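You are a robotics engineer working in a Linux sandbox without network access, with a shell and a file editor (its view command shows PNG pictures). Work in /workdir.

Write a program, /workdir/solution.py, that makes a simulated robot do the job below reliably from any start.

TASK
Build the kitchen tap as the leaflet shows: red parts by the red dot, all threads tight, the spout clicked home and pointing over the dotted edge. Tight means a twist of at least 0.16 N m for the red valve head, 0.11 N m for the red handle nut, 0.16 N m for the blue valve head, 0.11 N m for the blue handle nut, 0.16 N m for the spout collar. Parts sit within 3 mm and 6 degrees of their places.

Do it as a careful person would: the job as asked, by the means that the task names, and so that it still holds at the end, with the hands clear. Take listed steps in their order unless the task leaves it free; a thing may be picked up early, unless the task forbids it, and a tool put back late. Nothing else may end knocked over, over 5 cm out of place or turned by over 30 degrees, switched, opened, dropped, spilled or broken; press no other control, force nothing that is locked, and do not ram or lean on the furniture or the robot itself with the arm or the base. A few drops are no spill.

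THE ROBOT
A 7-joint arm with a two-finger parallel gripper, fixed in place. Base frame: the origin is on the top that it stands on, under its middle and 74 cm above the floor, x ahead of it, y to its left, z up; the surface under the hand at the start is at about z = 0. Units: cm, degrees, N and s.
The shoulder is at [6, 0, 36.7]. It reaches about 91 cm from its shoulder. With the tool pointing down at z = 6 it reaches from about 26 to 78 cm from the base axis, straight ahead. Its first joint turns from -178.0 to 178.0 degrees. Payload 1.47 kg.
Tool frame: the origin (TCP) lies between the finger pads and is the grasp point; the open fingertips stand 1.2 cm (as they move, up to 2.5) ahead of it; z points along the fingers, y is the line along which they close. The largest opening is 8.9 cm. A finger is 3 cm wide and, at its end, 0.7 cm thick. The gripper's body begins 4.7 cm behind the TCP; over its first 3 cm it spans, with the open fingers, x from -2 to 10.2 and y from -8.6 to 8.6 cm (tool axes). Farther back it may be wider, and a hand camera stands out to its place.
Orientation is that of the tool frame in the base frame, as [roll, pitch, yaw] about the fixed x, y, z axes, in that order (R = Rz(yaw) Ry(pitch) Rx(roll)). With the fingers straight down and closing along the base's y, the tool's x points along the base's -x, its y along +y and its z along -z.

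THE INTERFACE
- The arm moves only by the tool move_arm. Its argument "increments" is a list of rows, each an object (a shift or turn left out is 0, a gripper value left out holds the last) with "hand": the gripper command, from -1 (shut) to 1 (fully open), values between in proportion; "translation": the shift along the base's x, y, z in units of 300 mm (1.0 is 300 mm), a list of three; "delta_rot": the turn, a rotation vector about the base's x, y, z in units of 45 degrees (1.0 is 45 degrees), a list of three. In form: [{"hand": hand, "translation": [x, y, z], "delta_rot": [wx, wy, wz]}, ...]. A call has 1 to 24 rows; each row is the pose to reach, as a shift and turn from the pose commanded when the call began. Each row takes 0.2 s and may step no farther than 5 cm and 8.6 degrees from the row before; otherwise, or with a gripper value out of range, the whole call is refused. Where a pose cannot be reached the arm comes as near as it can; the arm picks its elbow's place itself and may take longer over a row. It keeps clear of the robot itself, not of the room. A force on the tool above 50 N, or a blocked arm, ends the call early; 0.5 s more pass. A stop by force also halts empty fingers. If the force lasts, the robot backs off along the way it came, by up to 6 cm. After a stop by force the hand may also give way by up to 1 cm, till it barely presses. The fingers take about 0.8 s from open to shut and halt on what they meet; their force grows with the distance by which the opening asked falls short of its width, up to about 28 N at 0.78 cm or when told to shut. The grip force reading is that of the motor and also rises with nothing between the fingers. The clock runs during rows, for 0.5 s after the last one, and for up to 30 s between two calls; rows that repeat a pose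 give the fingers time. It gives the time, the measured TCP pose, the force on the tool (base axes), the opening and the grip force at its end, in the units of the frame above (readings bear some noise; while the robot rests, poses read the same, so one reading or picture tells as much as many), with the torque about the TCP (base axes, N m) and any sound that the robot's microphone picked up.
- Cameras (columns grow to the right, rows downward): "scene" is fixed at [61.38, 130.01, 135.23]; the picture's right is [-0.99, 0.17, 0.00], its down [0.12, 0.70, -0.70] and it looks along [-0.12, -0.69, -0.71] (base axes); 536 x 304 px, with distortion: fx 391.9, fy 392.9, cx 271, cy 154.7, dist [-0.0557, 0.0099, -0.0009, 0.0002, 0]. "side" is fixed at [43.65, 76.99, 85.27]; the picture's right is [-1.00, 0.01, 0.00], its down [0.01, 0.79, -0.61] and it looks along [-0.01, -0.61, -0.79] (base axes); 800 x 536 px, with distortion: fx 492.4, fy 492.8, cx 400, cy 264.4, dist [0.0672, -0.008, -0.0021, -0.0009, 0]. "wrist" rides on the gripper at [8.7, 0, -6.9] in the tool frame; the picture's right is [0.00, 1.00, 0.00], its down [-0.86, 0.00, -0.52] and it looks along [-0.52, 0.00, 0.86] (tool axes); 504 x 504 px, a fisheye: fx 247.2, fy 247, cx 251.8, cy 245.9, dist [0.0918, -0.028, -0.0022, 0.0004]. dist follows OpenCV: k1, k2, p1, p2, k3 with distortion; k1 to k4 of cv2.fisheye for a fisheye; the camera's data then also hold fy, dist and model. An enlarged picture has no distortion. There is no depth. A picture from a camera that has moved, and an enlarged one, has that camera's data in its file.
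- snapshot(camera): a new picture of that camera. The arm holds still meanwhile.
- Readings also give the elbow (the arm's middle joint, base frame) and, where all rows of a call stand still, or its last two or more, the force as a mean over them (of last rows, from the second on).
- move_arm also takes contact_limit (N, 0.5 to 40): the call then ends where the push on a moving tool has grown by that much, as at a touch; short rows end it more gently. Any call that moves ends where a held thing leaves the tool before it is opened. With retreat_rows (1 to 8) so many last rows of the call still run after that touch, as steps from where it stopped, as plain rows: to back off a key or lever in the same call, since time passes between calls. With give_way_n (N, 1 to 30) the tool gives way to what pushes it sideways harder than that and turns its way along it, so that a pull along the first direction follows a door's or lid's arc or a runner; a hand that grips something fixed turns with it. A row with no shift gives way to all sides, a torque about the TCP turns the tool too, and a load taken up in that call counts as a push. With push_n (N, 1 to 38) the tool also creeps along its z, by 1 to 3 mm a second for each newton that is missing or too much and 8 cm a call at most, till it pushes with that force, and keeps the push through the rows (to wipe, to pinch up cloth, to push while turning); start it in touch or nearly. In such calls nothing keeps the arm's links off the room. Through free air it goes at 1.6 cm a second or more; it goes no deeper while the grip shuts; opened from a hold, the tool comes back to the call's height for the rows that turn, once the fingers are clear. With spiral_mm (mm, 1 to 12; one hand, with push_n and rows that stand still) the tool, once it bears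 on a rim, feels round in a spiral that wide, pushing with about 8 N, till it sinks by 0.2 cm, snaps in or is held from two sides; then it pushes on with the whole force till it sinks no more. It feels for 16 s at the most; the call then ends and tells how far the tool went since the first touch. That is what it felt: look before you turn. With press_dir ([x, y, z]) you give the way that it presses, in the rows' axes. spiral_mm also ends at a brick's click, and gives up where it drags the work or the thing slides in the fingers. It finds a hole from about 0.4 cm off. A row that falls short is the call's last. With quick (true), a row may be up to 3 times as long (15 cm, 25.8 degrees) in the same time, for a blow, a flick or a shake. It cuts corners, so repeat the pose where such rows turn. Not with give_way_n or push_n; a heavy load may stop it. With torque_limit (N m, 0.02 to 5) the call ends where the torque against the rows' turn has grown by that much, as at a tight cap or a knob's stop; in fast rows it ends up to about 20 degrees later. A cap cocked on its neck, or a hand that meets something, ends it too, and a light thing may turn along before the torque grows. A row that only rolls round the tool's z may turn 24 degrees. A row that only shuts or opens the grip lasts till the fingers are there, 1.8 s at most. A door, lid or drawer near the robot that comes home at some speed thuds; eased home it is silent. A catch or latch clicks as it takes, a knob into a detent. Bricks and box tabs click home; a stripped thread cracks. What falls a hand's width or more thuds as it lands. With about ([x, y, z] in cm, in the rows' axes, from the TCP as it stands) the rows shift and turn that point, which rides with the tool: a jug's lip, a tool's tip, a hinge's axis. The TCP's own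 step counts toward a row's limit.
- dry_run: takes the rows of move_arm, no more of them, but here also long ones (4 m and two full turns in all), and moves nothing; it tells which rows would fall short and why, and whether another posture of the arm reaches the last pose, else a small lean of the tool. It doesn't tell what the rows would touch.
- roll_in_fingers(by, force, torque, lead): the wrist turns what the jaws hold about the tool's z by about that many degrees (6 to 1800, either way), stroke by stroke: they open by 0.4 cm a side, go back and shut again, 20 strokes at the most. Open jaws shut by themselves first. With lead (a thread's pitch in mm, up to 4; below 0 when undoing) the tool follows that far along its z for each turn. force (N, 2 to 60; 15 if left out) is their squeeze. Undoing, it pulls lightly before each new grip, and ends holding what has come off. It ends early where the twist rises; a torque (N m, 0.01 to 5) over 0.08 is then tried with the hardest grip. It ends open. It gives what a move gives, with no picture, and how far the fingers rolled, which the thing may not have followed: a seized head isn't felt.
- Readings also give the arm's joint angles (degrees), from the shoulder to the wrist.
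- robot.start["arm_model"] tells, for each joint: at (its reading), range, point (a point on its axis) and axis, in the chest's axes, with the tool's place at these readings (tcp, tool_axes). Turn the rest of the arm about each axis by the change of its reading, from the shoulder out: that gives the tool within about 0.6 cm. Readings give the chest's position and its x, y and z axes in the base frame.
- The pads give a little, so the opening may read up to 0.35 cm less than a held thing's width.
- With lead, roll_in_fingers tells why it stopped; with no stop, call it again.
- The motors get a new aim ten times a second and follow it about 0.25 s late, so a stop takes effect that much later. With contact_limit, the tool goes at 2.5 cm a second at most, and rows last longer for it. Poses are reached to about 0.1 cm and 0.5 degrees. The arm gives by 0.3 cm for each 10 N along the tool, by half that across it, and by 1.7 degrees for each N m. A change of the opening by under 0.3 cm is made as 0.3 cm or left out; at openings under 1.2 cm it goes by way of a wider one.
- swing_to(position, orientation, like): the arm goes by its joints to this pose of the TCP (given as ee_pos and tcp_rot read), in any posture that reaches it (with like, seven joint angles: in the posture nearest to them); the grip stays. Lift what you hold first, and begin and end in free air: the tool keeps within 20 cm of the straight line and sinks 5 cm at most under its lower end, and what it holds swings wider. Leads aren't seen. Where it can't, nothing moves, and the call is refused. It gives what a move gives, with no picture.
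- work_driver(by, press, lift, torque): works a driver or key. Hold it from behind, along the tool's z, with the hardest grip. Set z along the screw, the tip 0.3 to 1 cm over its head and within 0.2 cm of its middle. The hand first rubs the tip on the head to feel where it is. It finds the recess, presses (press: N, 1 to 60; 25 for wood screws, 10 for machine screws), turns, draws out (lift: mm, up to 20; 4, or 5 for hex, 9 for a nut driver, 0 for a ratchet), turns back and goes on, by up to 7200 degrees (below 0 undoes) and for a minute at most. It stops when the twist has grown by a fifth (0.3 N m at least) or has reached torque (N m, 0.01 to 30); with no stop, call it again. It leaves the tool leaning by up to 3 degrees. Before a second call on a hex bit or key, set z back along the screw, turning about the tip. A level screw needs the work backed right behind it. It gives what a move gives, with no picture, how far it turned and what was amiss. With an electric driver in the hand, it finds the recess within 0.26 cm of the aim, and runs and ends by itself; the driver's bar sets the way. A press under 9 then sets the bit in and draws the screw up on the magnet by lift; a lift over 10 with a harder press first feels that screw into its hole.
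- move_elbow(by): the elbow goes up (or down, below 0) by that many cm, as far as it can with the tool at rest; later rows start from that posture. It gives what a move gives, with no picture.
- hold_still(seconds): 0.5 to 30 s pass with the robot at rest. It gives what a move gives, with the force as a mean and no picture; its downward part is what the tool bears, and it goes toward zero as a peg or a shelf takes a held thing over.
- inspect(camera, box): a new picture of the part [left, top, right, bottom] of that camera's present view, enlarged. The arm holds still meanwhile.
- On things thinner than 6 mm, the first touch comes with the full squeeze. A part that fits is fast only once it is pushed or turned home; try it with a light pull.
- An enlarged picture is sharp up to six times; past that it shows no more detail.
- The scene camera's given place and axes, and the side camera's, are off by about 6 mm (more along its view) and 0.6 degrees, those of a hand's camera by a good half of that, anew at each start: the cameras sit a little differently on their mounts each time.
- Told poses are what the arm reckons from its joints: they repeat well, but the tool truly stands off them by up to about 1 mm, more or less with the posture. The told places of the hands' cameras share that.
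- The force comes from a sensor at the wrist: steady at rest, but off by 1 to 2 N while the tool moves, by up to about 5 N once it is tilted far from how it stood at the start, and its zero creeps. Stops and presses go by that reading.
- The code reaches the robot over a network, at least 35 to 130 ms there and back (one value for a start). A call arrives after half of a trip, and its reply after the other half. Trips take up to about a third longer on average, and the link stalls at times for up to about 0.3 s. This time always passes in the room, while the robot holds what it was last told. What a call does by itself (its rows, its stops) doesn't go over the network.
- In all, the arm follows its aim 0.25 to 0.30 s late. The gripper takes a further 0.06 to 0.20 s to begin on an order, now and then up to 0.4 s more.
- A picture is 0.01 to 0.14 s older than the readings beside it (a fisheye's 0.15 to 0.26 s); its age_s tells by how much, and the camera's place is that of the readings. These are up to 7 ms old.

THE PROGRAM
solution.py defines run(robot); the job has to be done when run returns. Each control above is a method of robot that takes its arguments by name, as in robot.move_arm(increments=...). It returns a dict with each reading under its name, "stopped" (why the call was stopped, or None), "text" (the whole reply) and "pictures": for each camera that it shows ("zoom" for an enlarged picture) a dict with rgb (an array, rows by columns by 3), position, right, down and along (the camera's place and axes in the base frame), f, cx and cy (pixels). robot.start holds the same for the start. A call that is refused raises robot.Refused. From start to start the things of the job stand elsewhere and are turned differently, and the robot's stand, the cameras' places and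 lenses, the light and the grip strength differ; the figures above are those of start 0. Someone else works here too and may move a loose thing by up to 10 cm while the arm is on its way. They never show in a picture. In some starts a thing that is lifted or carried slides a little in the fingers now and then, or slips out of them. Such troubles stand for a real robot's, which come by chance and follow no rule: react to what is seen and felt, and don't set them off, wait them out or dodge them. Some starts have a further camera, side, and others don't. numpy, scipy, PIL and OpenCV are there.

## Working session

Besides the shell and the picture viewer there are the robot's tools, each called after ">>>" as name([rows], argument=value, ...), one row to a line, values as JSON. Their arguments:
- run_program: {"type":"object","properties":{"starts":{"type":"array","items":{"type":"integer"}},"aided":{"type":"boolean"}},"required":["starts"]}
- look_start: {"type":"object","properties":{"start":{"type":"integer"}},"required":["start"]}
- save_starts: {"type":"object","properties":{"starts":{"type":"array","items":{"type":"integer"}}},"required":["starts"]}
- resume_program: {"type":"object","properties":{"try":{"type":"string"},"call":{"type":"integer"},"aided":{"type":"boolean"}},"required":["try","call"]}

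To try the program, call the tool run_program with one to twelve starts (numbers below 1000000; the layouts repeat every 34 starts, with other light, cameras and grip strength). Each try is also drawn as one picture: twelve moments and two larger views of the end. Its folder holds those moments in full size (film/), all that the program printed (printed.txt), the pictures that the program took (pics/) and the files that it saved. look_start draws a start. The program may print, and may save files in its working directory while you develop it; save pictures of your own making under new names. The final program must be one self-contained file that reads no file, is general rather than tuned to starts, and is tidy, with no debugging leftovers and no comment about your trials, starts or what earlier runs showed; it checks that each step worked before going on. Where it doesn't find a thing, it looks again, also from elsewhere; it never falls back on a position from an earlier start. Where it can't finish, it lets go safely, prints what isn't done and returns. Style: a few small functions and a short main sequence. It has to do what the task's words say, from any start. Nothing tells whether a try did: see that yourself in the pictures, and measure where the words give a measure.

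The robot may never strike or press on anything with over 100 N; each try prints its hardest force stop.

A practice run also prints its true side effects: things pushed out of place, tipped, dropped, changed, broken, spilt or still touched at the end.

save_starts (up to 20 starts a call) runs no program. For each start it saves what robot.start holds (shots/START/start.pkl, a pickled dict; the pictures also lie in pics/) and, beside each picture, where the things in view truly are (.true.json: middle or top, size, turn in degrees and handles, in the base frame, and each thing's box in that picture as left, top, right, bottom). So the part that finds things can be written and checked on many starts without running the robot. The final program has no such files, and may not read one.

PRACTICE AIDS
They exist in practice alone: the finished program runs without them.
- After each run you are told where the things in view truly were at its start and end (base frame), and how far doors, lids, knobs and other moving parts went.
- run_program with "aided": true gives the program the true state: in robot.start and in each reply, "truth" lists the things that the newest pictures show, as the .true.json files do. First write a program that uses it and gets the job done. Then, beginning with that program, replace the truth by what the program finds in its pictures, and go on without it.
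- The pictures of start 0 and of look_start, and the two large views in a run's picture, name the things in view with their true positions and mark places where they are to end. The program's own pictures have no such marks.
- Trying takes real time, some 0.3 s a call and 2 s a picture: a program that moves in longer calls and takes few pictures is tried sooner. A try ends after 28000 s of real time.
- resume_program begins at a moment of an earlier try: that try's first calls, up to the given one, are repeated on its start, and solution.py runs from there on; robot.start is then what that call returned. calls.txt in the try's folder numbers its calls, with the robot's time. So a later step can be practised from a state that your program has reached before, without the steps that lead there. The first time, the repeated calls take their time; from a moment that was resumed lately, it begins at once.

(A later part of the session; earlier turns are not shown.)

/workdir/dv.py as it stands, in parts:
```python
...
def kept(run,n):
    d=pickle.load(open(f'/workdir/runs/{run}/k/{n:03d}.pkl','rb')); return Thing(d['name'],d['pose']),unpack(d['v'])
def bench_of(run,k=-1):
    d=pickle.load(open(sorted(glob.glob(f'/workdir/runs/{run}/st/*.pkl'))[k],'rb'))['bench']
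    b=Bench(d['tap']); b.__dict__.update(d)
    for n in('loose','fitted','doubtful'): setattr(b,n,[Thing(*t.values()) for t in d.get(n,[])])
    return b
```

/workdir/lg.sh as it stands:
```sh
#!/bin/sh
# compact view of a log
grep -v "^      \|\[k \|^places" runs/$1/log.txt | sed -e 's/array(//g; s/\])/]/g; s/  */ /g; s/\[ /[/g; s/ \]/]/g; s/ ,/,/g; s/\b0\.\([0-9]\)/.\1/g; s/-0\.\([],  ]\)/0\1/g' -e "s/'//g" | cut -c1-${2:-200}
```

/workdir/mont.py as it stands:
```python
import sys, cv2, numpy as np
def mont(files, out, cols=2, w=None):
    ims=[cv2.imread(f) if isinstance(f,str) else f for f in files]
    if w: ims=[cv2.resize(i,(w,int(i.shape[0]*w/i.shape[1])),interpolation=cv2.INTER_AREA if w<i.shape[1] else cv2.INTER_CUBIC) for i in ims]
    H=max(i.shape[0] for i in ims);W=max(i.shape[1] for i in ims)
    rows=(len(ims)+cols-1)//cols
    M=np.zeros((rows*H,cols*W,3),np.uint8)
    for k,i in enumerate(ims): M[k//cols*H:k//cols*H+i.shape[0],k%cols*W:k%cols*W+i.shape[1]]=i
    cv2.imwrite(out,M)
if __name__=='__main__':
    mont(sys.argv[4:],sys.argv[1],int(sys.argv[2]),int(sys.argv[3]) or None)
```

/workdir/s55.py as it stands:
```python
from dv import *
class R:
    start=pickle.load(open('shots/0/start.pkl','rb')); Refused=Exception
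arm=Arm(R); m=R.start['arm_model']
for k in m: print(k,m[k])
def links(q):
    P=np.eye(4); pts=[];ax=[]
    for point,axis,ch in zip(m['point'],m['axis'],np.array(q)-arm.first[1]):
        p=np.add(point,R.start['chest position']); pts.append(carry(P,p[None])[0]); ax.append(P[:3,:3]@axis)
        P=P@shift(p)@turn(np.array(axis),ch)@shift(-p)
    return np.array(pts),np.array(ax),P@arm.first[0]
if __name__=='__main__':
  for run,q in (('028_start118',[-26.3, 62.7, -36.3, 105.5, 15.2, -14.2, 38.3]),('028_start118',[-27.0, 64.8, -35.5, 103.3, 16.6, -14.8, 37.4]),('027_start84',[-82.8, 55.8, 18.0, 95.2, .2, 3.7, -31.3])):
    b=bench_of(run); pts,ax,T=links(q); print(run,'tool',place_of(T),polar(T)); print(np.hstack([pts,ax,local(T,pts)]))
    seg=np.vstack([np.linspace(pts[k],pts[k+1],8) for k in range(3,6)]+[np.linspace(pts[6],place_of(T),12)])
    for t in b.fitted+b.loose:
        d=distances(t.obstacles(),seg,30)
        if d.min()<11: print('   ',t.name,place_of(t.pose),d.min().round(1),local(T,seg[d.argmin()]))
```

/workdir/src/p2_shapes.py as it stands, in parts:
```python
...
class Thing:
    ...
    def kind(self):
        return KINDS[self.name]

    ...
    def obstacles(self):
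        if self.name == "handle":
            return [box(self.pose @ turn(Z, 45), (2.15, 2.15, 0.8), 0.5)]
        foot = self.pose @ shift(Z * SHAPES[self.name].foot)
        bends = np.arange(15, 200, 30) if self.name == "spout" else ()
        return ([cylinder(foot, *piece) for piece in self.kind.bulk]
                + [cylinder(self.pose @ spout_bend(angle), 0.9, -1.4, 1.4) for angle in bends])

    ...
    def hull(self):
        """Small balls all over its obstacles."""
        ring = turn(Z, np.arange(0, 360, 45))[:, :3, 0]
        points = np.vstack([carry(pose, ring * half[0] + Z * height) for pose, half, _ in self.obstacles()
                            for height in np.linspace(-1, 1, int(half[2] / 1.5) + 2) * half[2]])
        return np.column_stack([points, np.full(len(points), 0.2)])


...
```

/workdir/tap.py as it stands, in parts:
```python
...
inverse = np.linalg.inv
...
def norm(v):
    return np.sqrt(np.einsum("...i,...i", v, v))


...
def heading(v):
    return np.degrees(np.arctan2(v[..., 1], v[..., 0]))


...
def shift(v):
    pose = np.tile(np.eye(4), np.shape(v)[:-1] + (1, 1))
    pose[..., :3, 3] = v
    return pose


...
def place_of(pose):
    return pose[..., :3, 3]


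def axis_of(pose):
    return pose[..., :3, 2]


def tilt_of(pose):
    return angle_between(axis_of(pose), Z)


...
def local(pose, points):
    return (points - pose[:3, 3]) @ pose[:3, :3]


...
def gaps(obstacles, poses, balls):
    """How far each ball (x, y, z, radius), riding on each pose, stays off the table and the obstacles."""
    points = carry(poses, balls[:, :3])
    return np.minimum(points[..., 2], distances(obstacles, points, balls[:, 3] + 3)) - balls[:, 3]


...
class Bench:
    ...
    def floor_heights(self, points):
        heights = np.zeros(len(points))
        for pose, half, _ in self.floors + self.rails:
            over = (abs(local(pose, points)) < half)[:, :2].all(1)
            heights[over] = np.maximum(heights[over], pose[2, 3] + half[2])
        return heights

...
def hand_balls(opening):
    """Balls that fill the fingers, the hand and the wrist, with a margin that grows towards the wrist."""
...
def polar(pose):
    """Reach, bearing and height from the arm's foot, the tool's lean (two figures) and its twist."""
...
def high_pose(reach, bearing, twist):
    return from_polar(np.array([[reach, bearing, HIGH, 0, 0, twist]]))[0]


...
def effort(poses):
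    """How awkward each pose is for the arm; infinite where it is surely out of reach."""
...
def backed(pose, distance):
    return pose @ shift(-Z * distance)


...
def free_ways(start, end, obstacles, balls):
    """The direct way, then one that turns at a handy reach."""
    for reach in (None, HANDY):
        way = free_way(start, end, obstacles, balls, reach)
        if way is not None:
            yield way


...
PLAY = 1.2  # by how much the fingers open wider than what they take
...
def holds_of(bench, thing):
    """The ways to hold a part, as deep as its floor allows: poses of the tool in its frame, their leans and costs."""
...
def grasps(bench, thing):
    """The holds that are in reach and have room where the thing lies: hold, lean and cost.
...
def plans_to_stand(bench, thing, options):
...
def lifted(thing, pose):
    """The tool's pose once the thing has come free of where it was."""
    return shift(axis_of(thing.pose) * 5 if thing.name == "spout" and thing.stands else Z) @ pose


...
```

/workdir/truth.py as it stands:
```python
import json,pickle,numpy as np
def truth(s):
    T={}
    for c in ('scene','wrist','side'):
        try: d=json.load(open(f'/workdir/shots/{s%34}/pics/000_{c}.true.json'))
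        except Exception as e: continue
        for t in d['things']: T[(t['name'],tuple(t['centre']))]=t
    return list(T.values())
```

```bash
cd /workdir; cat s59.py; cat s61.py; ./lg.sh 034_start113 170 | tail -60; ls runs/034_start113/k | tail -20; nproc
```

```text
from s55 import *
run='029_start122'
b=bench_of(run)
n=len(glob.glob(f'runs/{run}/k/*.pkl'))
t,v=kept(run,n-1); print(t.name,place_of(t.pose),axis_of(t.pose),polar(t.pose)[:2])
b.loose=[x for x in b.loose if x.name not in('plunger','blue head')]+[t]
print([(x.name,place_of(x.pose).round(1)) for x in b.loose if norm(place_of(x.pose-t.pose))<20])
G=grasps(b,t); print(len(G))
for h,l,c in G[:10]: print(l,c,polar(t.pose@h),place_of(h))
P=sorted(plans_to_stand(b,t,G),key=lambda o:o[0]); print(len(P))
for c,p in P[:16]: print(round(c,2),polar(t.pose@p.hold),polar(p.goal@p.hold),tilt_of(p.goal))
print('----')
holds,leans,costs=holds_of(b,t); print(np.isfinite(costs).sum())
poses=t.pose@holds; e=effort(poses); ok=np.isfinite(costs+e); print(ok.sum())
for k in np.argsort(costs+e)[:12]:
    balls=hand_balls(.6); g=gaps(b.obstacles(t),poses[k],balls); g2=gaps(b.obstacles(),poses[k],hand_balls(1.8))
    print(leans[k],costs[k].round(2),e[k].round(2),polar(poses[k]),place_of(holds[k]),g.min().round(2),balls[g.argmin()],g2.min().round(2),hand_balls(1.8)[g2.argmin()])
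print(b.floor_heights(place_of(t.pose)[None]),b.rails, [local(x,place_of(t.pose)) for x in b.boards])
"does dragging help where the Monte Carlo found no plan?"
from dv import *
files=sorted(glob.glob(f'/tmp/mc_{sys.argv[1]}_*.pkl')); n=0
for f in files:
    run,k,pose=pickle.load(open(f,'rb')); name,side=LEAFLET[k]; b=bench_of(run,k); b.loose.remove(b.named(name)[0]); t=Thing(name,pose); b.loose.append(t)
    s=f"{run} {name} {tilt_of(pose):.0f} {local(b.tap,place_of(pose)).round(1)} r{polar(pose)[0]:.0f}:"; ok=False
    for _ in range(3):
        T=time.time(); d=next(drags(b,t),None); T=time.time()-T
        if d is None: s+=' none'; break
        p=place_of(t.pose)+d[1]; t.pose=shift(p*FLAT+Z*(b.floor_heights(p[None])[0]+rise_of(name,tilt_of(pose))))@shift(-place_of(t.pose))@t.pose
        s+=f' lean {tilt_of(d[0]@DOWN):.0f} -> {local(b.tap,place_of(t.pose)).round(1)} ({T:.1f}s)'
        G=grasps(b,t); ok=bool(G) and (next(plans_onto_tap(b,t,G,side),None) is not None or next(plans_to_stand(b,t,G),None) is not None)
        if ok: break
    n+=ok; print('OK ' if ok else 'NO ',s,flush=True)
print(n,len(files))
 bedded 19.41 [-.04 -.01 -.08] .46 .46
 examined collar [-43.7 4.7 1.71] [(collar, .62, 29, .04), (collar, .28, 25, .12), (handle, .15, 7, .62), (handle, .15, 11, .54)]
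TROUBLE no room
 examined red nut [-46.58 11.78 .79] [(red nut, .45, 2, .03), (red nut, .33, 29, .13)]
 bedded 2.03 [-.01 .01 0] .45 .45
 last look [20.38 -76.53 .83] moved [0 -.01 .02] .46 .47 hold [-.26 .26 2.24] tool [77.56 -79.52 3.06 21.68 -31.41 34.45] False
 gripped 2.29 28.0 off [-.01 -.01 -.11] F [.2 .9 .8]
 in hand ([-.01, 0, .02], [0., -1., 0.], .59) ([-.04, 0, .03], [0., -2., 0.], .61) 
 set down [-.01 -.11 .15] at [-23.85 -2.37 2.14] .13
 examined collar [-43.69 4.71 1.74] [(collar, .63, 29, .05), (collar, .28, 24, .2), (handle, .14, 9, .59)]
TROUBLE no room
 drag collar [76.94 -75.21 5.59 45.17 -31.38 -24.79] [-6.76 -1.81 0.] touch [-.01 .04 -.51] [.2 1.3 .2]
 dragged [-6.75 -1.79 -.43] [.2 1.1 .4] None
 examined collar [-45.46 11.43 1.7] []
 swing from [-48. 16.1 -32.7 90.8 8.6 75.5 -5.6] to [-98.12 25. 0. 75.1 0. 79.9 -25.] room 33.77 33.77
 swing from [76.2 -29.8 1.7 135.5 .9 74.2 -25.8] to [100. -31. 0. 136.28 0. 74.72 -25.] room 2.99 12.18
 examined collar [-43.7 4.68 1.6] [(collar, .63, 29, .15), (collar, .63, 29, .15), (handle, .15, 8, .7), (handle, .15, 8, .5)]
TROUBLE no room
 drag collar [76.96 -75.22 5.63 45.18 -31.37 -24.78] [-6.76 -1.81 0.] touch [.02 -.06 -.46] [-.2 1. .2]
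 dragged [-6.68 -1.84 -.49] [.3 1.3 .1] None
 swing from [70.7 -15.9 -149.3 90.7 -8.1 75.5 22.6] to [-78.92 25. 0. 75.1 0. 79.9 0.] room 29.8 35.54
 examined collar [-45.53 11.38 1.74] []
 examined collar [-8.94 -.04 7.19] [(collar, .15, 13, .31)]
 examined collar [9.08 -.08 6.99] [(collar, .14, 16, .28), (collar, .15, 14, .2)]
 examined collar [.01 .06 7.13] [(collar, .17, 19, .33), (collar, .19, 19, .34)]
 examined collar [-43.7 4.67 1.59] [(collar, .64, 29, .16), (collar, .64, 29, .16), (handle, .15, 7, .63)]
TROUBLE no room
 drag collar [76.96 -75.24 5.63 45.18 -31.36 -24.76] [-6.76 -1.81 0.] touch [-.02 0. -.4] [.2 1. -.2]
 dragged [-6.79 -1.76 -.46] [.4 1.2 -.4] None
 examined collar [-45.46 11.51 1.75] []
 examined collar [.06 -.21 7.18] []
 examined collar [8.78 -.18 7.19] [(collar, .25, 15, .55), (collar, .22, 17, .55)]
 examined collar [-17.92 -6.46 2.02] [(shroud, .2, 96, 2.18), (shroud, .18, 91, 2.47), (collar, .14, 105, 1.13), (collar, .13, 87, 1.39)]
 examined collar [-43.86 4.74 1.51] [(collar, .64, 29, .26), (collar, .63, 29, .26), (handle, .18, 8, 1.01), (handle, .13, 4, .4)]
TROUBLE no room
 drag collar [76.98 -75.23 5.6 45.18 -31.36 -24.77] [-6.76 -1.81 0.] touch [-.03 -.07 -.46] [-.2 1.3 -.3]
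 dragged [-6.76 -1.8 -.39] [-.2 1.3 0.] None
 swing from [70.5 -16. -149. 90.4 -8.6 75.8 23.] to [-78.98 25. 0. 75.1 0. 79.9 0.] room 29.82 35.67
 examined collar [-45.51 11.47 1.72] []
 examined collar [-.19 -.08 7.14] [(collar, .19, 157, .1), (collar, .18, 158, .06)]
 examined collar [9.06 -.2 7.04] [(collar, .2, 165, .23)]
 examined collar [-40.65 -13.58 3.28] [(collar, .25, 106, .85)]
 swing from [76.5 -29.4 1.3 135.2 .8 74.5 -25.9] to [100. -31. 0. 136.28 0. 74.72 -25.] room 2.99 12.43
 examined collar [-43.68 4.67 1.62] [(collar, .58, 30, .13), (collar, .58, 30, .13), (handle, .16, 9, .51), (handle, .16, 6, .43)]
TROUBLE no room
 drag collar [76.95 -75.22 5.64 45.18 -31.37 -24.78] [-6.76 -1.81 0.] touch [-.02 .04 -.5] [-.1 1.3 -.2]
 dragged [-6.73 -1.74 -.44] [0. 1.4 0.] None
 swing from [70.4 -15.8 -149. 90.7 -8.3 75.5 23.] to [-78.94 25. 0. 75.1 0. 79.9 0.] room 29.8 35.66
 examined collar [-45.43 11.43 1.74] []
 examined collar [-8.97 0 7.04] [(collar, .21, 14, .25), (collar, .18, 10, .15)]
 examined collar [8.74 -.1 6.89] []
 examined collar [.05 .01 7.13] []
 examined collar [-43.7 4.65 1.62] [(collar, .61, 30, .11), (collar, .61, 30, .11), (handle, .16, 2, .89)]
TROUBLE no room
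 drag collar [76.97 -75.23 5.61 45.18 -31.37 -24.77] [-6.76 -1.81 0.] touch [.03 .04 -.46] [.2 1.4 -.1]
 dragged [-6.77 -1.8 -.45] [.1 1.1 -.1] None
 examined collar [-45.51 11.48 1.72] []
 examined collar [.08 -.22 7.13] []
 examined collar [-17.05 -6.36 1.27] [(shroud, .41, 92, 2.17), (shroud, .42, 92, 2.19), (collar, .17, 101, 1.77)]
 examined collar [8.83 -.18 7.13] [(collar, .25, 15, .58)]
096.jpg
096.pkl
097.jpg
097.pkl
098.jpg
098.pkl
099.jpg
099.pkl
100.jpg
100.pkl
101.jpg
101.pkl
102.jpg
102.pkl
103.jpg
103.pkl
104.jpg
104.pkl
105.jpg
105.pkl
2
```

```bash
cd /workdir; ./lg.sh 034_start102 190 | tail -70; cat dbg.py
```

```text
== gasket -1 clock 431.9 real 892
 examined gasket [22.21 15.19 2.22] [(gasket, .64, 1, .1), (collar, .14, 25, .97), (red nut, .27, 163, .59)]
 bedded 1.5 [0 0. .01] .64 .64
 last look [41.87 17.91 2.12] moved [0 .01 -.01] .65 .63 hold [0 0. 2.19] tool [40.11 26.52 4.31 .23 .67 3.42] True
 gripped 2.93 18.3 off [.02 .07 -.19] F [-.2 .1 0.]
 in hand ([-.05, -.06, -.04], [0, 0, 0], .59) ([-.22, -.06, .25], [0, 4., 0.], .52) 
 socket seen [.05 0 0] .52
 peck [0. 0.] height 7.23 off [-.05 -.04] F [-2. 1.5 6.8]
 felt gasket 7.08 off [.03 -.05] open 2.7
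== gasket 0 clock 483.8 real 990
 examined gasket [37.21 15.18 2.28] [(gasket, .66, 1, .2), (shroud, .16, 97, 1.71), (collar, .16, 30, .67)]
 bedded 1.51 [0. 0. 0.] .66 .66
 last look [52.47 28.5 2.08] moved [.01 -.01 -.01] .52 .59 hold [0 0. 2.19] tool [54.54 31.52 4.27 .08 .57 -1.47] True
 gripped 2.93 18.9 off [-.03 .03 -.17] F [0. -.2 .2]
 in hand ([0., -.02, -.04], [0., -2., 0.], .12) ([-.44, -.03, -.12], [0, -3., 0.], .44) SLID
TROUBLE the gasket has slid in the fingers [-14.4, .7, -1.0, 161.5, -.1, 14.8, -.6]
 in hand ([.08, -.04, -.06], [0., 0., 0.], .45) ([-.25, 0., .38], [0., 4., 0.], .33) 
 set down [0 .01 -.05] at [20.69 .7 1.89] .21
 examined gasket [20.69 .7 1.89] [(gasket, .64, 1, .69), (gasket, .4, 7, .74)]
 bedded 1.05 [0. 0. 0.] .64 .63
 last look [51.37 6.68 1.3] moved [0 .01 0.] .61 .63 hold [0 0. 2.42] tool [45.88 8.38 3.72 -.09 .35 6.64] True
 touched short by [.03 -.06 -.14] [-.3 -.1 .8]
 gripped 2.96 15.8 off [.02 -.06 -.14] F [-.6 -.1 3.]
 in hand ([-.08, -.07, .03], [0., 0., 0], .64) ([-.77, 0., .76], [0, -5., 0], .38) 
 socket seen [.03 -.05 0] .57
 peck [0. 0.] height 7.12 off [.02 0] F [.5 .1 2.2]
 felt gasket 7.06 off [-.03 0.] open 2.7
== gasket 1 clock 577.9 real 1174
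 examined gasket [29.68 15.15 2.2] [(gasket, .61, 0, .09), (collar, .18, 25, .75), (shroud, .21, 96, 1.61)]
 bedded .7 [-.01 0 .01] .61 .61
 last look [47.17 23.19 2.11] moved [.01 0 0] .6 .63 hold [0 0. 2.19] tool [47.26 29.38 4.31 .33 .27 .67] True
 gripped 2.93 17.3 off [.04 .01 -.23] F [-.2 -.2 .4]
 in hand ([-.05, -.06, -.03], [-1., 0., 0.], .59) ([-.18, -.05, .1], [-1., -1., 0.], .6) 
 socket seen [.03 -.01 0.] .56
 peck [0. 0.] height 7.25 off [.02 -.04] F [-1.5 -.1 7.4]
 felt gasket 7.06 off [0. -.02] open 2.7
== collar 0 clock 632.7 real 1288
 examined collar [-29.48 -9.52 .92] [(collar, .61, 0, .1), (shroud, .2, 20, 2.45), (collar, .25, 173, .23), (shroud, .21, 15, 2.82)]
 bedded .55 [-.01 0 0] .61 .61
 last look [22.9 -36.13 .94] moved [0 -.01 0] .64 .65 hold [0. 0. 1.71] tool [39.89 -64.93 2.65 .12 .1 4.95] True
 gripped 3.69 27.9 off [.05 -.07 -.01] F [-.2 .2 .6]
 in hand ([.1, -.07, -.02], [0., 0, 0], .62) ([.09, -.06, -.01], [0, 0, 0], .6) 
 peck [0. 0.] height 8.17 off [.05 -.02] F [-1.2 -1.3 7.9]
 rolled -.68 5.4 [-.3 -.2 .5] [-17.1, 143.9] fingers rolled: 1050.0 strokes: 7
 rolled -.84 5.4 [0. -.3 .4] [-4.1, -6.3] fingers rolled: 241.0 strokes: 4 stopped: the twist at the wrist rose to the torque asked for
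 felt collar 7.39 off [.05 .02] open .0
== blue head -1 clock 787.9 real 1627
 examined blue head [19.54 10.1 2.32] [(blue head, .49, 105, .04), (blue head, .38, 102, .05)]
 last look [43.59 12.47 2.28] moved [-.02 .02 -.04] .47 .45 hold [-1.73 0. -.82] tool [39.29 18.14 4.16 -21.22 28.14 33.91] False
 gripped 3.19 28.1 off [.03 -.1 .05] F [-.2 -.1 .6]
 short stopped in row 4: the held thing left the tool; the commanded pose is now the measured one 
TROUBLE the arm did not get there [7.3, 33.1, 21.4, 115.6, -30.2, 68.6, .0]
 examined blue head [8.84 8.45 1.31] [(blue head, .3, 108, .14), (red head, .29, 108, .14), (blue head, .31, 108, .14), (shroud, .14, 94, 1.03)]
TROUBLE no room
 swing from [-17.6 -21.7 27.1 127.1 10.3 72.6 -89.4] to [8.36 -31. 0. 136.28 0. 74.72 0.] room 25.72 25.72
 examined red head [7.59 10.5 1.28] [(red head, .46, 104, .23), (blue head, .16, 105, .25), (blue head, .16, 105, .25)]
 examined blue head [8.86 8.5 1.19] [(blue head, .45, 108, .07), (red head, .32, 108, .07), (blue head, .45, 108, .07), (red head, .3, 104, 2.37)]
TROUBLE no room
 drag blue head [32.55 9.38 6.25 0 0 30.62] [-3.5 6.06 0.] touch [-.09 -.07 -.4] [-.1 .1 0.]
 dragged [-3.55 6.08 -.35] [-.2 -.3 -.1] None
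 examined blue head [10.66 15.29 1.25] []
 examined blue head [12.29 10.37 2.64] []
 examined blue head [9.21 8.54 1.64] [(blue head, .34, 86, .08), (blue head, .44, 88, .09), (red head, .45, 108, 2.67), (red head, .21, 88, .08)]
 examined blue head [9.24 8.48 1.58] [(blue head, .32, 90, .14), (blue head, .31, 88, .14), (red head, .21, 90, .14), (shroud, .13, 4, 1.58)]
TROUBLE no room
 examined red head [7.47 10.5 1.18] [(red head, .52, 105, .1), (blue head, .17, 105, .1), (blue head, .17, 105, .11), (red head, .39, 102, .04)]
 examined blue head [9.25 8.52 1.45] [(blue head, .28, 91, .08), (blue head, .33, 89, .06), (red head, .23, 87, .12), (red head, .5, 105, 2.73)]
 examined blue head [5.7 -1.86 2.14] []
 examined blue head [9.69 .43 3.82] []
 swing from [-49.6 -24.1 35. 127.2 14.2 73.4 -12.9] to [-125.75 -31. 0. 136.28 0. 74.72 0.] room 7.86 14.9
"development logging; lines that use it are stripped from the final program"
import re,os,sys,time,pickle,numpy as np,cv2
np.set_printoptions(precision=2,suppress=True,linewidth=250,legacy='1.25')
LIVE='/runs/' in os.getcwd(); T0=time.time(); clock=[0]; count=[0]
LIMIT=[float(v) for v in open('/workdir/limit.txt').read().split()]; troubles=[0]
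def say(*x):
    x=[round(float(v),2) if isinstance(v,(float,np.floating)) else v for v in x]
    if LIVE:
        with open('log.txt','a') as f: print(*x,file=f)
        if x[0]=='TROUBLE': troubles[0]+=1
        if time.time()-T0>LIMIT[0] or troubles[0]>=LIMIT[1]: raise RuntimeError('dev limit')
    elif os.environ.get('SAY'): print(*x)
def extra(r): return ' '.join(l for l in r['text'].split('\n') if not re.match(r'(clock|ee_pos|tcp_rot|force|torque|opening|grasp_force|joint|elbow|chest|mean|stopped in)',l))[:200]
def draw(view,shape,pose,size=300):
    im=(255*(view.rgb[...,::-1]/255.)**.8).astype(np.uint8); k=size/im.shape[1]; im=cv2.resize(im,(size,size),interpolation=cv2.INTER_AREA)
    p=shape.outline((view.eye-pose[:3,3])@pose[:3,:3])[0]
    for u in (view.project(p[::3]@pose[:3,:3].T+pose[:3,3])+.5)*k-.5:
        if abs(u).max()<3000: cv2.circle(im,(int(u[0]*16),int(u[1]*16)),9,(0,255,0),-1,cv2.LINE_AA,4)
    return im
def keep(views,thing,tag=''):
    if not LIVE: return
    SH=sys._getframe(1).f_globals['SHAPES']; os.makedirs('k',exist_ok=True)
    for v in views:
        im=draw(v,SH[thing.name],thing.pose); cv2.putText(im,f'{count[0]} {tag} {thing.name} {thing.score:.2f}',(2,12),0,.45,(0,0,255)); cv2.imwrite(f'k/{count[0]:03d}.jpg',im)
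        pickle.dump(dict(name=thing.name,pose=thing.pose,tag=tag,v=dict(pose=v.pose,f=v.f,centre=v.centre,pixel=v.pixel,jpg=cv2.imencode('.png',v.rgb)[1],clear=np.packbits(v.clear))),open(f'k/{count[0]:03d}.pkl','wb')); count[0]+=1
    say('   [k',count[0]-1,']')
def keep_views(views,bench):
    if LIVE: pickle.dump((bench.tap,[dict(pose=v.pose,f=v.f,centre=v.centre,pixel=v.pixel,jpg=cv2.imencode('.png',v.rgb)[1],clear=np.packbits(v.clear)) for v in views]),open(f'survey{bench.surveys}.pkl','wb'))
def state(arm,bench,tag):
    "what a resumed run needs"
    say('==',tag,'clock',arm.reply['clock'],'real',int(time.time()-T0))
    if LIVE:
        os.makedirs('st',exist_ok=True); d=dict(bench.__dict__); d.pop('guesses',0)
        for k in('loose','fitted','doubtful'): d[k]=[t.__dict__ for t in d[k]]
        pickle.dump(dict(bench=d,mount=arm.mount,aim=arm.aim,asked=arm.asked,clock=arm.reply['clock']),open(f"st/{arm.reply['clock']:07.1f}.pkl",'wb'))
```

```bash
cd /workdir; ./py mont.py /tmp/a.png 4 300 runs/034_start113/k/10[2-5].jpg $(ls runs/034_start102/k/*.jpg | tail -14 | head -12); cat > s62.py <<'E'
from dv import *
def why(b,t):
    print(t.name,place_of(t.pose),axis_of(t.pose),polar(t.pose)[:2], 'floor',b.floor_heights(place_of(t.pose)[None]))
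    print([(x.name,place_of(x.pose).round(1)) for x in b.loose if norm(place_of(x.pose-t.pose))<15])
    G=grasps(b,t); print('grasps',len(G))
    for h,l,c in G[:5]: print(l,c,polar(t.pose@h),place_of(h))
    P=sorted(plans_to_stand(b,t,G),key=lambda o:o[0]); print('plans',len(P))
    for c,p in P[:5]: print(round(c,2),polar(t.pose@p.hold),polar(p.goal@p.hold),tilt_of(p.goal))
    holds,leans,costs=holds_of(b,t); print('deep enough',np.isfinite(costs).sum())
    poses=t.pose@holds; e=effort(poses); ok=np.isfinite(costs+e); print('in reach',ok.sum(),np.isfinite(e).sum())
    w=t.kind.width
    for k in np.argsort(costs+e)[:12]:
        balls=hand_balls(w); g=gaps(b.obstacles(t),poses[k],balls); g2=gaps(b.obstacles(),poses[k],hand_balls(w+PLAY))
        print(leans[k],costs[k].round(2),e[k].round(2),polar(poses[k]),place_of(holds[k]),g.min().round(2),balls[g.argmin()],g2.min().round(2),hand_balls(w+PLAY)[g2.argmin()])
    print([local(x,place_of(t.pose)) for x in b.boards])
if __name__=='__main__':
    run='034_start113'; b=bench_of(run,8)
    for n in range(105,80,-1):
        t,v=kept(run,n)
        if t.name=='collar' and 25<tilt_of(t.pose)<33: break
    b.loose=[x for x in b.loose if x.name not in('collar','red nut')]+[t]
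    why(b,t)
    run='034_start102'; b=bench_of(run)
    n=len(glob.glob(f'runs/{run}/k/*.pkl')); T={}
    for k in range(n-16,n):
        t,v=kept(run,k); print(k,t.name,local(b.tap,place_of(t.pose)),axis_of(inverse(b.tap)@t.pose))
E
./py s62.py
```

```text
collar [ 20.68 -75.45   1.72] [-0.01 -0.5   0.87] [ 76.87 -78.99] floor [0.]
[('collar', array([ 20.7, -75.5,   1.7]))]
grasps 32
-78.0 3.1997886782219336 [ 76.11 -79.53   3.56  24.38 -47.08   8.83] [-1.45 -0.84  1.29]
-78.0 3.539438090201546 [ 75.87 -79.55   3.43  24.4  -47.07   8.85] [-1.58 -0.91  1.07]
-46.0 4.237213121920091 [ 77.29 -79.18   3.69   8.09 -16.66   0.95] [-0.59 -0.16  1.94]
-70.0 4.265397422867515 [ 76.17 -79.51   3.54  23.37 -39.02  10.04] [-1.39 -0.8   1.3 ]
-86.0 4.5160600462150695 [ 75.34 -79.16   3.02   7.05 -56.8   -2.09] [-1.91 -0.51  0.4 ]
plans 96
7.01 [ 77.29 -79.18   3.69   8.09 -16.66   0.95] [ 62.86 -63.31   4.08   2.66 -45.92   3.31] 0.00011459665254114654
7.03 [ 77.29 -79.18   3.69   8.09 -16.66   0.95] [ 65.91 -80.94   4.08   4.76 -45.75   5.94] 0.00011459665254114654
7.03 [ 77.29 -79.18   3.69   8.09 -16.66   0.95] [ 60.22 -62.17   4.08  13.58 -43.95  17.17] 0.00011459665254114654
7.4 [ 76.11 -79.53   3.56  24.38 -47.08   8.83] [ 65.25 -81.     4.28   6.53 -62.05   6.  ] 15.6063590104867
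7.47 [ 76.11 -79.53   3.56  24.38 -47.08   8.83] [ 65.33 -81.29   4.28  22.65 -58.14  21.29] 15.6063590104867
deep enough 3174
in reach 306 538
-54.0 0.0 0.2 [ 75.97 -78.86   3.3   -4.45 -23.57 -11.34] [-1.58  0.    0.91] -3.6 [  0.   0. -16.   6.] -3.6 [  0.   0. -16.   6.]
-54.0 0.0 0.23 [ 75.93 -79.17   3.28   8.11 -24.69   0.39] [-1.54 -0.41  0.92] -1.03 [  0.8  -2.5 -12.    3.6] -1.03 [  0.8  -2.5 -12.    3.6]
-54.0 0.08 0.2 [ 75.52 -78.8    3.09  -4.48 -23.56 -11.41] [-1.87  0.    0.5 ] -3.58 [  0.   0. -16.   6.] -3.58 [  0.   0. -16.   6.]
-54.0 0.08 0.2 [ 76.42 -78.93   3.5   -4.42 -23.57 -11.28] [-1.29  0.    1.31] -3.54 [  0.   0. -16.   6.] -3.54 [  0.   0. -16.   6.]
-54.0 0.08 0.23 [ 76.39 -79.18   3.48   8.11 -24.69   0.4 ] [-1.24 -0.33  1.31] -0.81 [  0.8  -2.5 -12.    3.6] -0.81 [  0.8  -2.5 -12.    3.6]
-62.0 0.0 0.35 [ 75.73 -78.83   3.17  -6.05 -31.41 -11.4 ] [-1.73  0.    0.68] -3.6 [  0.8  -2.5 -12.    3.6] -3.6 [  0.8  -2.5 -12.    3.6]
-62.0 0.08 0.35 [ 76.15 -78.89   3.43  -6.01 -31.41 -11.34] [-1.49  0.    1.12] -3.6 [  0.8  -2.5 -12.    3.6] -3.6 [  0.8  -2.5 -12.    3.6]
-62.0 0.1 0.35 [ 75.31 -78.76   2.92  -6.09 -31.4  -11.47] [-1.98  0.    0.25] -3.6 [  0.8  -2.5 -12.    3.6] -3.6 [  0.8  -2.5 -12.    3.6]
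-62.0 0.08 0.39 [ 76.12 -79.18   3.41   8.03 -32.71  -0.18] [-1.44 -0.39  1.12] -1.29 [  0.8  -2.5 -12.    3.6] -1.29 [  0.8  -2.5 -12.    3.6]
-54.0 0.27 0.25 [ 76.78 -78.98   3.66  -4.4  -23.58 -11.22] [-1.05  0.    1.64] -3.44 [  0.   0. -16.   6.] -3.44 [  0.   0. -16.   6.]
-54.0 0.27 0.25 [ 76.75 -79.19   3.64   8.12 -24.69   0.41] [-1.02 -0.27  1.64] -0.6 [  0.8  -2.5 -12.    3.6] -0.6 [  0.8  -2.5 -12.    3.6]
-62.0 0.08 0.45 [ 76.27 -78.61   3.41 -19.47 -27.22 -22.48] [-1.44  0.39  1.12] -5.12 [  0.   0. -16.   6.] -5.12 [  0.   0. -16.   6.]
[array([-15.78,   4.84,   0.53]), array([-75.21,   4.53,   0.53])]
55 blue head [10.66 15.29  1.25] [-0.92 -0.23 -0.31]
56 blue head [10.66 15.29  1.25] [-0.92 -0.23 -0.31]
57 blue head [12.29 10.37  2.64] [-0.42  0.15 -0.9 ]
58 blue head [12.29 10.37  2.64] [-0.42  0.15 -0.9 ]
59 red head [ 7.52 10.55  1.16] [-0.65 -0.69 -0.32]
60 red head [ 7.52 10.55  1.16] [-0.65 -0.69 -0.32]
61 blue head [9.25 8.52 1.45] [-0.98 -0.22 -0.01]
62 blue head [9.25 8.52 1.45] [-0.98 -0.22 -0.01]
63 red head [ 7.46 10.55  1.09] [-0.65 -0.71 -0.27]
64 red head [ 7.46 10.55  1.09] [-0.65 -0.71 -0.27]
65 red head [ 7.48 10.56  1.07] [-0.65 -0.71 -0.27]
66 red head [ 7.48 10.56  1.07] [-0.65 -0.71 -0.27]
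67 blue head [ 5.7  -1.86  2.14] [-0.58 -0.29 -0.76]
68 blue head [ 5.7  -1.86  2.14] [-0.58 -0.29 -0.76]
69 blue head [9.69 0.43 3.82] [ 0.05  0.24 -0.97]
70 blue head [9.69 0.43 3.82] [ 0.05  0.24 -0.97]
```

View /tmp/a.png

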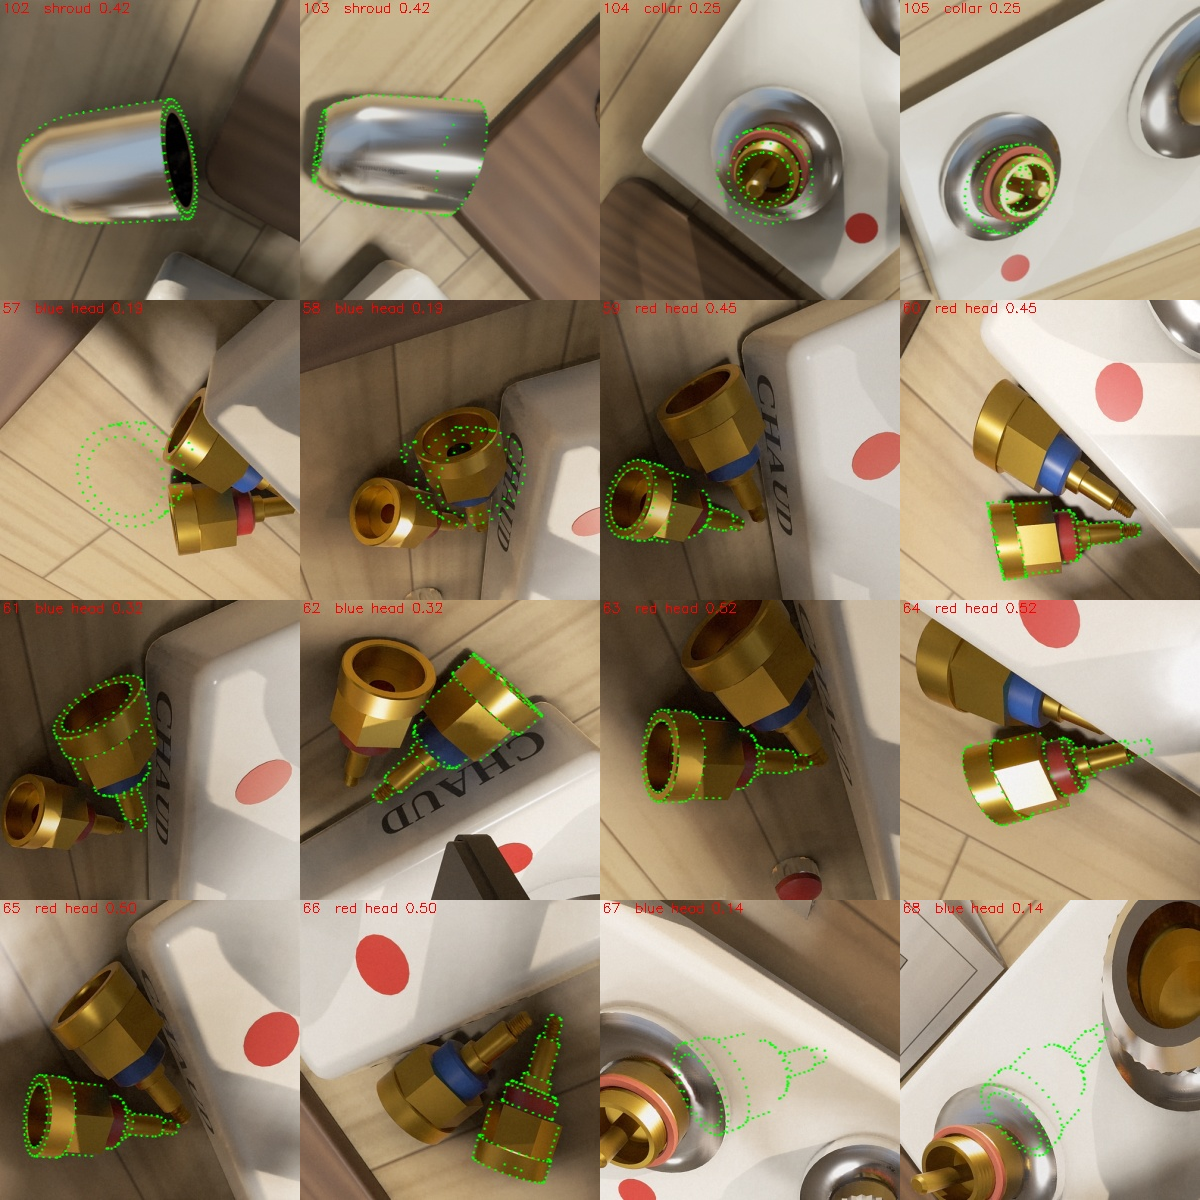

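```bash
cd /workdir; cat lg.sh; grep -n -A14 "examined collar \[-43.69" runs/034_start113/log.txt | cut -c1-260 | head -50; ls runs/034_start113 runs/034_start113/film
```

```text
#!/bin/sh
# compact view of a log
grep -v "^      \|\[k \|^places" runs/$1/log.txt | sed -e 's/array(//g; s/\])/]/g; s/  */ /g; s/\[ /[/g; s/ \]/]/g; s/ ,/,/g; s/\b0\.\([0-9]\)/.\1/g; s/-0\.\([],  ]\)/0\1/g' -e "s/'//g" | cut -c1-${2:-200}
136:  examined collar [-43.69   4.66   1.58] [('collar', 0.63, 29, 0.13), ('collar', 0.53, 29, 0.12), ('handle', 0.19, 10, 0.41), ('handle', 0.15, 2, 0.52)]
137-   [k 43 ]
138-TROUBLE no room
139-  examined red nut [-46.64  11.79   0.58] [('red nut', 0.46, 2, 0.21), ('red nut', 0.46, 19, 0.3)]
140-   [k 45 ]
141-  bedded 19.41 [-0.04 -0.01 -0.08] 0.46 0.46
142-  examined collar [-43.7    4.7    1.71] [('collar', 0.62, 29, 0.04), ('collar', 0.28, 25, 0.12), ('handle', 0.15, 7, 0.62), ('handle', 0.15, 11, 0.54)]
143-   [k 47 ]
144-TROUBLE no room
145-  examined red nut [-46.58  11.78   0.79] [('red nut', 0.45, 2, 0.03), ('red nut', 0.33, 29, 0.13)]
146-   [k 49 ]
147-  bedded 2.03 [-0.01  0.01 -0.  ] 0.45 0.45
148-  last look [ 20.38 -76.53   0.83] moved [-0.   -0.01  0.02] 0.46 0.47 hold [-0.26  0.26  2.24] tool [ 77.56 -79.52   3.06  21.68 -31.41  34.45] False
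149-   [k 50 ]
150-  gripped 2.29 28.0 off [-0.01 -0.01 -0.11] F [0.2 0.9 0.8]
--
154:  examined collar [-43.69   4.71   1.74] [('collar', 0.63, 29, 0.05), ('collar', 0.28, 24, 0.2), ('handle', 0.14, 9, 0.59)]
155-   [k 53 ]
156-TROUBLE no room
157-  drag collar [ 76.94 -75.21   5.59  45.17 -31.38 -24.79] [-6.76 -1.81  0.  ] touch [-0.01  0.04 -0.51] [0.2 1.3 0.2]
158-  dragged [-6.75 -1.79 -0.43] [0.2 1.1 0.4] None
159-  examined collar [-45.46  11.43   1.7 ] []
160-   [k 55 ]
161-  swing from [-48.   16.1 -32.7  90.8   8.6  75.5  -5.6] to [-98.12  25.     0.    75.1    0.    79.9  -25.  ] room 33.77 33.77
162-  swing from [ 76.2 -29.8   1.7 135.5   0.9  74.2 -25.8] to [100.   -31.     0.   136.28   0.    74.72 -25.  ] room 2.99 12.18
163-places 25 [('spout', [-38.4, -1.2, 14.7], 1, 0.43), ('shroud', [-33.1, -9.3, 2.7], 0, 0.53), ('collar', [-43.7, 4.7, 1.6], 31, 0.52), ('red nut', [-23.8, -2.4, 2.0], 5, 0.59), ('red head', [46.4, 9.9, 1.2], 93, 0.39), ('handle', [-30.2, 7.2, 2.0], 3, 0.54)
164-  examined collar [-43.7    4.68   1.6 ] [('collar', 0.63, 29, 0.15), ('collar', 0.63, 29, 0.15), ('handle', 0.15, 8, 0.7), ('handle', 0.15, 8, 0.5)]
165-   [k 57 ]
166-TROUBLE no room
167-  drag collar [ 76.96 -75.22   5.63  45.18 -31.37 -24.78] [-6.76 -1.81  0.  ] touch [ 0.02 -0.06 -0.46] [-0.2  1.   0.2]
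168-  dragged [-6.68 -1.84 -0.49] [0.3 1.3 0.1] None
runs/034_start113:
cal.pkl
calls.txt
film
film.png
k
log.txt
pics
printed.txt
solution.py
st
survey1.pkl
survey2.pkl
survey3.pkl
survey4.pkl
survey5.pkl
survey6.pkl
survey7.pkl

runs/034_start113/film:
00_0s.png
01_45s.png
02_79s.png
03_156s.png
04_242s.png
05_370s.png
06_508s.png
07_694s.png
08_858s.png
09_1061s.png
10_1296s.png
11_1559s.png
```

```bash
cd /workdir; cat s55.py | head -30; cat > s63.py <<'E'
from s62 import *
run='034_start113'; b=bench_of(run,8)
t,v=kept(run,53); t.tries=3
b.loose=[x for x in b.loose if x.name not in('collar','red nut')]+[t]
print([(x.name,place_of(x.pose).round(1),heading(x.pose[:3,0]).round()) for x in b.loose])
why(b,t)
G=grasps(b,t); P=sorted(plans_to_stand(b,t,G),key=lambda o:o[0])
start=high_pose(55,-79,0)
for c,plan in P[:30:2]:
    pick,put=t.pose@plan.hold,plan.goal@plan.hold
    w=list(free_ways(start,backed(pick,5),b.obstacles(),hand_balls(4.8)))
    balls=np.vstack([hand_balls(t.kind.width),Thing(t.name,inverse(plan.hold)).hull()])
    w2=list(free_ways(lifted(t,pick),shift(Z*1.5)@put,b.obstacles(t),balls))
    print(round(c,2),polar(pick),len(w),len(w2))
E
./py s63.py
```

```text
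from dv import *
class R:
    start=pickle.load(open('shots/0/start.pkl','rb')); Refused=Exception
arm=Arm(R); m=R.start['arm_model']
for k in m: print(k,m[k])
def links(q):
    P=np.eye(4); pts=[];ax=[]
    for point,axis,ch in zip(m['point'],m['axis'],np.array(q)-arm.first[1]):
        p=np.add(point,R.start['chest position']); pts.append(carry(P,p[None])[0]); ax.append(P[:3,:3]@axis)
        P=P@shift(p)@turn(np.array(axis),ch)@shift(-p)
    return np.array(pts),np.array(ax),P@arm.first[0]
if __name__=='__main__':
  for run,q in (('028_start118',[-26.3, 62.7, -36.3, 105.5, 15.2, -14.2, 38.3]),('028_start118',[-27.0, 64.8, -35.5, 103.3, 16.6, -14.8, 37.4]),('027_start84',[-82.8, 55.8, 18.0, 95.2, .2, 3.7, -31.3])):
    b=bench_of(run); pts,ax,T=links(q); print(run,'tool',place_of(T),polar(T)); print(np.hstack([pts,ax,local(T,pts)]))
    seg=np.vstack([np.linspace(pts[k],pts[k+1],8) for k in range(3,6)]+[np.linspace(pts[6],place_of(T),12)])
    for t in b.fitted+b.loose:
        d=distances(t.obstacles(),seg,30)
        if d.min()<11: print('   ',t.name,place_of(t.pose),d.min().round(1),local(T,seg[d.argmin()]))
[('spout', array([ 33.3, -68.3,  14.7]), 180.0), ('shroud', array([ 41.7, -63.4,   2.6]), 0.0), ('blue head', array([25. , -9.4,  4.5]), -0.0), ('red head', array([22.4, 16.5,  1.4]), -19.0), ('handle', array([ 24.9, -60.2,   1.9]), 0.0), ('handle', array([ 25. , -51.2,   2. ]), 0.0), ('shroud', array([ 39.8, -46.5,   2.8]), -148.0), ('blue nut', array([ 17.3, -58.1,   2. ]), 1.0), ('collar', array([ 27.5, -73.6,   1.7]), -90.0)]
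collar [ 27.48 -73.62   1.7 ] [-0.01 -0.5   0.87] [ 76.69 -73.74] floor [0.]
[('handle', array([ 24.9, -60.2,   1.9])), ('collar', array([ 27.5, -73.6,   1.7]))]
grasps 0
plans 0
deep enough 2714
in reach 257 634
-54.0 0.08 0.21 [ 76.24 -73.65   3.48  -6.57 -23.19 -16.6 ] [-1.29  0.    1.31] -4.75 [  0.   0. -16.   6.] -4.75 [  0.   0. -16.   6.]
-62.0 0.08 0.36 [ 75.98 -73.59   3.42  -8.89 -30.85 -16.69] [-1.49  0.    1.12] -2.99 [ 0.8  2.5 -9.   3.6] -2.99 [ 0.8  2.5 -9.   3.6]
-54.0 0.27 0.23 [ 76.54 -73.93   3.64   5.83 -25.46  -4.88] [-1.02 -0.27  1.64] -5.75 [  0.   0. -16.   6.] -5.75 [  0.   0. -16.   6.]
-54.0 0.27 0.25 [ 76.59 -73.72   3.65  -6.54 -23.2  -16.53] [-1.05  0.    1.64] -5.13 [  0.   0. -16.   6.] -5.13 [  0.   0. -16.   6.]
-62.0 0.27 0.36 [ 76.3  -73.66   3.63  -8.85 -30.86 -16.61] [-1.3   0.    1.47] -3.1 [ 0.8  2.5 -9.   3.6] -3.1 [ 0.8  2.5 -9.   3.6]
-70.0 0.08 0.56 [ 75.73 -73.53   3.31 -11.23 -38.5  -16.77] [-1.67  0.    0.9 ] -2.4 [ 0.  -5.3 -6.5  2.4] -2.4 [ 0.  -5.6 -6.5  2.4]
-54.0 0.44 0.23 [ 76.77 -73.95   3.73   5.84 -25.46  -4.87] [-0.87 -0.23  1.84] -5.9 [  0.   0. -16.   6.] -5.9 [  0.   0. -16.   6.]
-54.0 0.44 0.3 [ 76.81 -73.77   3.75  -6.52 -23.21 -16.48] [-0.9   0.    1.84] -5.36 [  0.   0. -16.   6.] -5.36 [  0.   0. -16.   6.]
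-54.0 0.29 0.47 [ 76.55 -74.13   3.59  18.45 -25.     6.93] [-0.93 -0.53  1.65] -3.52 [  0.   0. -16.   6.] -3.52 [  0.   0. -16.   6.]
-62.0 0.38 0.38 [ 76.21 -73.91   3.65   5.   -33.45  -5.47] [-1.31 -0.35  1.5 ] -3.71 [  0.   0. -16.   6.] -3.71 [  0.   0. -16.   6.]
-62.0 0.44 0.36 [ 76.51 -73.71   3.76  -8.83 -30.87 -16.57] [-1.19  0.    1.69] -3.06 [ 0.8  2.5 -9.   3.6] -3.06 [ 0.8  2.5 -9.   3.6]
-78.0 0.0 0.8 [ 75.17 -73.4    2.8  -13.65 -46.13 -16.92] [-1.91  0.    0.17] -1.86 [ 0.  -5.3 -6.5  2.4] -2.0 [ 0.  -5.6 -6.5  2.4]
[array([-13.94,  -1.95,   0.51]), array([-73.36,  -2.26,   0.51])]
```

View /workdir/runs/034_start113/film/08_858s.png

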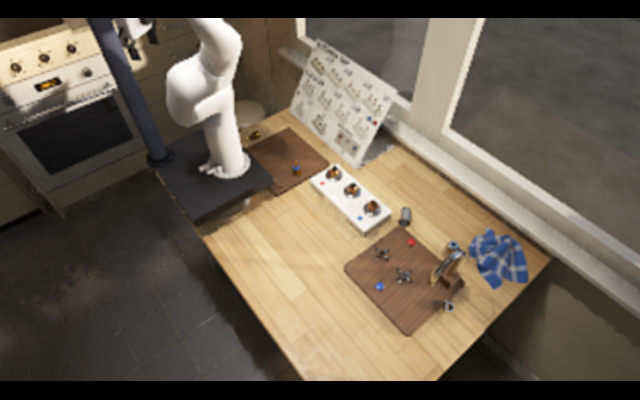

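```bash
cd /workdir; grep -n "collar" runs/034_start113/log.txt | cut -c1-700 | head -8; sed -n 120,136p runs/034_start113/log.txt | cut -c1-200; cat runs/034_start113/printed.txt | tail -30; ls -d runs/*start11 runs/*start45 runs/*start79
```

```text
9:places 41 [('spout', [-38.4, -1.2, 14.7], 1, 0.43), ('red nut', [-46.6, 11.8, 0.6], 11, 0.69), ('rosette', [8.0, 20.4, 0.5], 1, 0.47), ('shroud', [-33.5, -9.6, 2.6], 8, 0.43), ('blue head', [20.6, 7.2, 4.5], 0, 0.41), ('plunger', [30.0, 8.5, 3.1], 0, 0.51), ('red head', [46.4, 9.8, 1.4], 95, 0.41), ('gasket', [29.7, 15.2, 2.2], 1, 0.57), ('rosette', [35.5, -0.1, 1.7], 1, 0.42), ('handle', [-30.2, 7.2, 1.9], 3, 0.56), ('gasket', [37.2, 15.2, 2.2], 1, 0.51), ('gasket', [22.3, 15.2, 2.2], 0, 0.5), ('rosette', [46.9, -3.6, 0.2], 2, 0.39), ('collar', [-43.7, 4.7, 1.6], 28, 0.43), ('plunger', [25.4, 4.5, 3.1], 1, 0.41), ('handle', [-21.2, 7.2, 2.0], 2, 0.41), ('shroud', [-16.6, -7.7, 2.8], 92, 0
24:  examined rosette [35.51 -0.12  1.66] [('rosette', 0.57, 0, 0.13), ('rosette', 0.29, 176, 0.09), ('shroud', 0.12, 97, 1.21), ('collar', 0.13, 22, 1.14)]
91:  examined gasket [37.24 15.21  2.23] [('gasket', 0.59, 0, 0.08), ('gasket', 0.44, 5, 0.21), ('shroud', 0.11, 92, 2.04), ('collar', 0.14, 19, 0.25)]
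135:== collar 0 clock 667.4 real 1309
136:  examined collar [-43.69   4.66   1.58] [('collar', 0.63, 29, 0.13), ('collar', 0.53, 29, 0.12), ('handle', 0.19, 10, 0.41), ('handle', 0.15, 2, 0.52)]
142:  examined collar [-43.7    4.7    1.71] [('collar', 0.62, 29, 0.04), ('collar', 0.28, 25, 0.12), ('handle', 0.15, 7, 0.62), ('handle', 0.15, 11, 0.54)]
154:  examined collar [-43.69   4.71   1.74] [('collar', 0.63, 29, 0.05), ('collar', 0.28, 24, 0.2), ('handle', 0.14, 9, 0.59)]
157:  drag collar [ 76.94 -75.21   5.59  45.17 -31.38 -24.79] [-6.76 -1.81  0.  ] touch [-0.01  0.04 -0.51] [0.2 1.3 0.2]
== gasket 1 clock 614.3 real 1214
  examined gasket [22.26 15.23  2.18] [('gasket', 0.57, 1, 0.06), ('shroud', 0.12, 87, 1.78), ('shroud', 0.15, 96, 2.16)]
   [k 38 ]
  bedded 1.06 [-0. -0. -0.] 0.57 0.56
  last look [16.98 -7.74  2.2 ] moved [0.02 0.01 0.02] 0.59 0.59 hold [-0.22  0.13  2.53] tool [ 13.19 -35.22   4.73  -2.32  22.22   5.17] True
   [k 39 ]
  gripped 3.04 18.1 off [-0.02  0.01 -0.21] F [-1.1 -0.4  8.6]
  in hand (array([-0.  , -0.01,  0.01]), array([ 0.,  1., -0.]), 0.14) (array([ 0.01,  0.  , -1.1 ]), array([-0., 26.,  0.]), 0.2) 
   [k 40 ]
  socket seen [-0.   -0.01 -0.  ] 0.42
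   [k 41 ]
      [-0.03  0.03 -0.21] [-0.5  0.3  2.5]
      [-0.03  0.03 -0.21] [-1.4  1.2  6.5]
  peck [0. 0.] height 7.31 off [ 0.03 -0.03] F [-1.4  1.9  6.4]
  felt gasket 7.11 off [-0.    0.02] open 2.65
== collar 0 clock 667.4 real 1309
  examined collar [-43.69   4.66   1.58] [('collar', 0.63, 29, 0.13), ('collar', 0.53, 29, 0.12), ('handle', 0.19, 10, 0.41), ('handle', 0.15, 2, 0.52)]
Trying again: the gasket has slid in the fingers
Looking for the collar again
Looking for the collar again
Looking for the collar again
Looking for the collar again
Looking for the collar again
Looking for the collar again
dev limit
runs/006_start11
runs/013_start11
runs/014_start11
runs/015_start11
runs/016_start11
runs/017_start11
runs/018_start45
runs/019_start45ls: cannot access 'runs/*start79': No such file or directory
```

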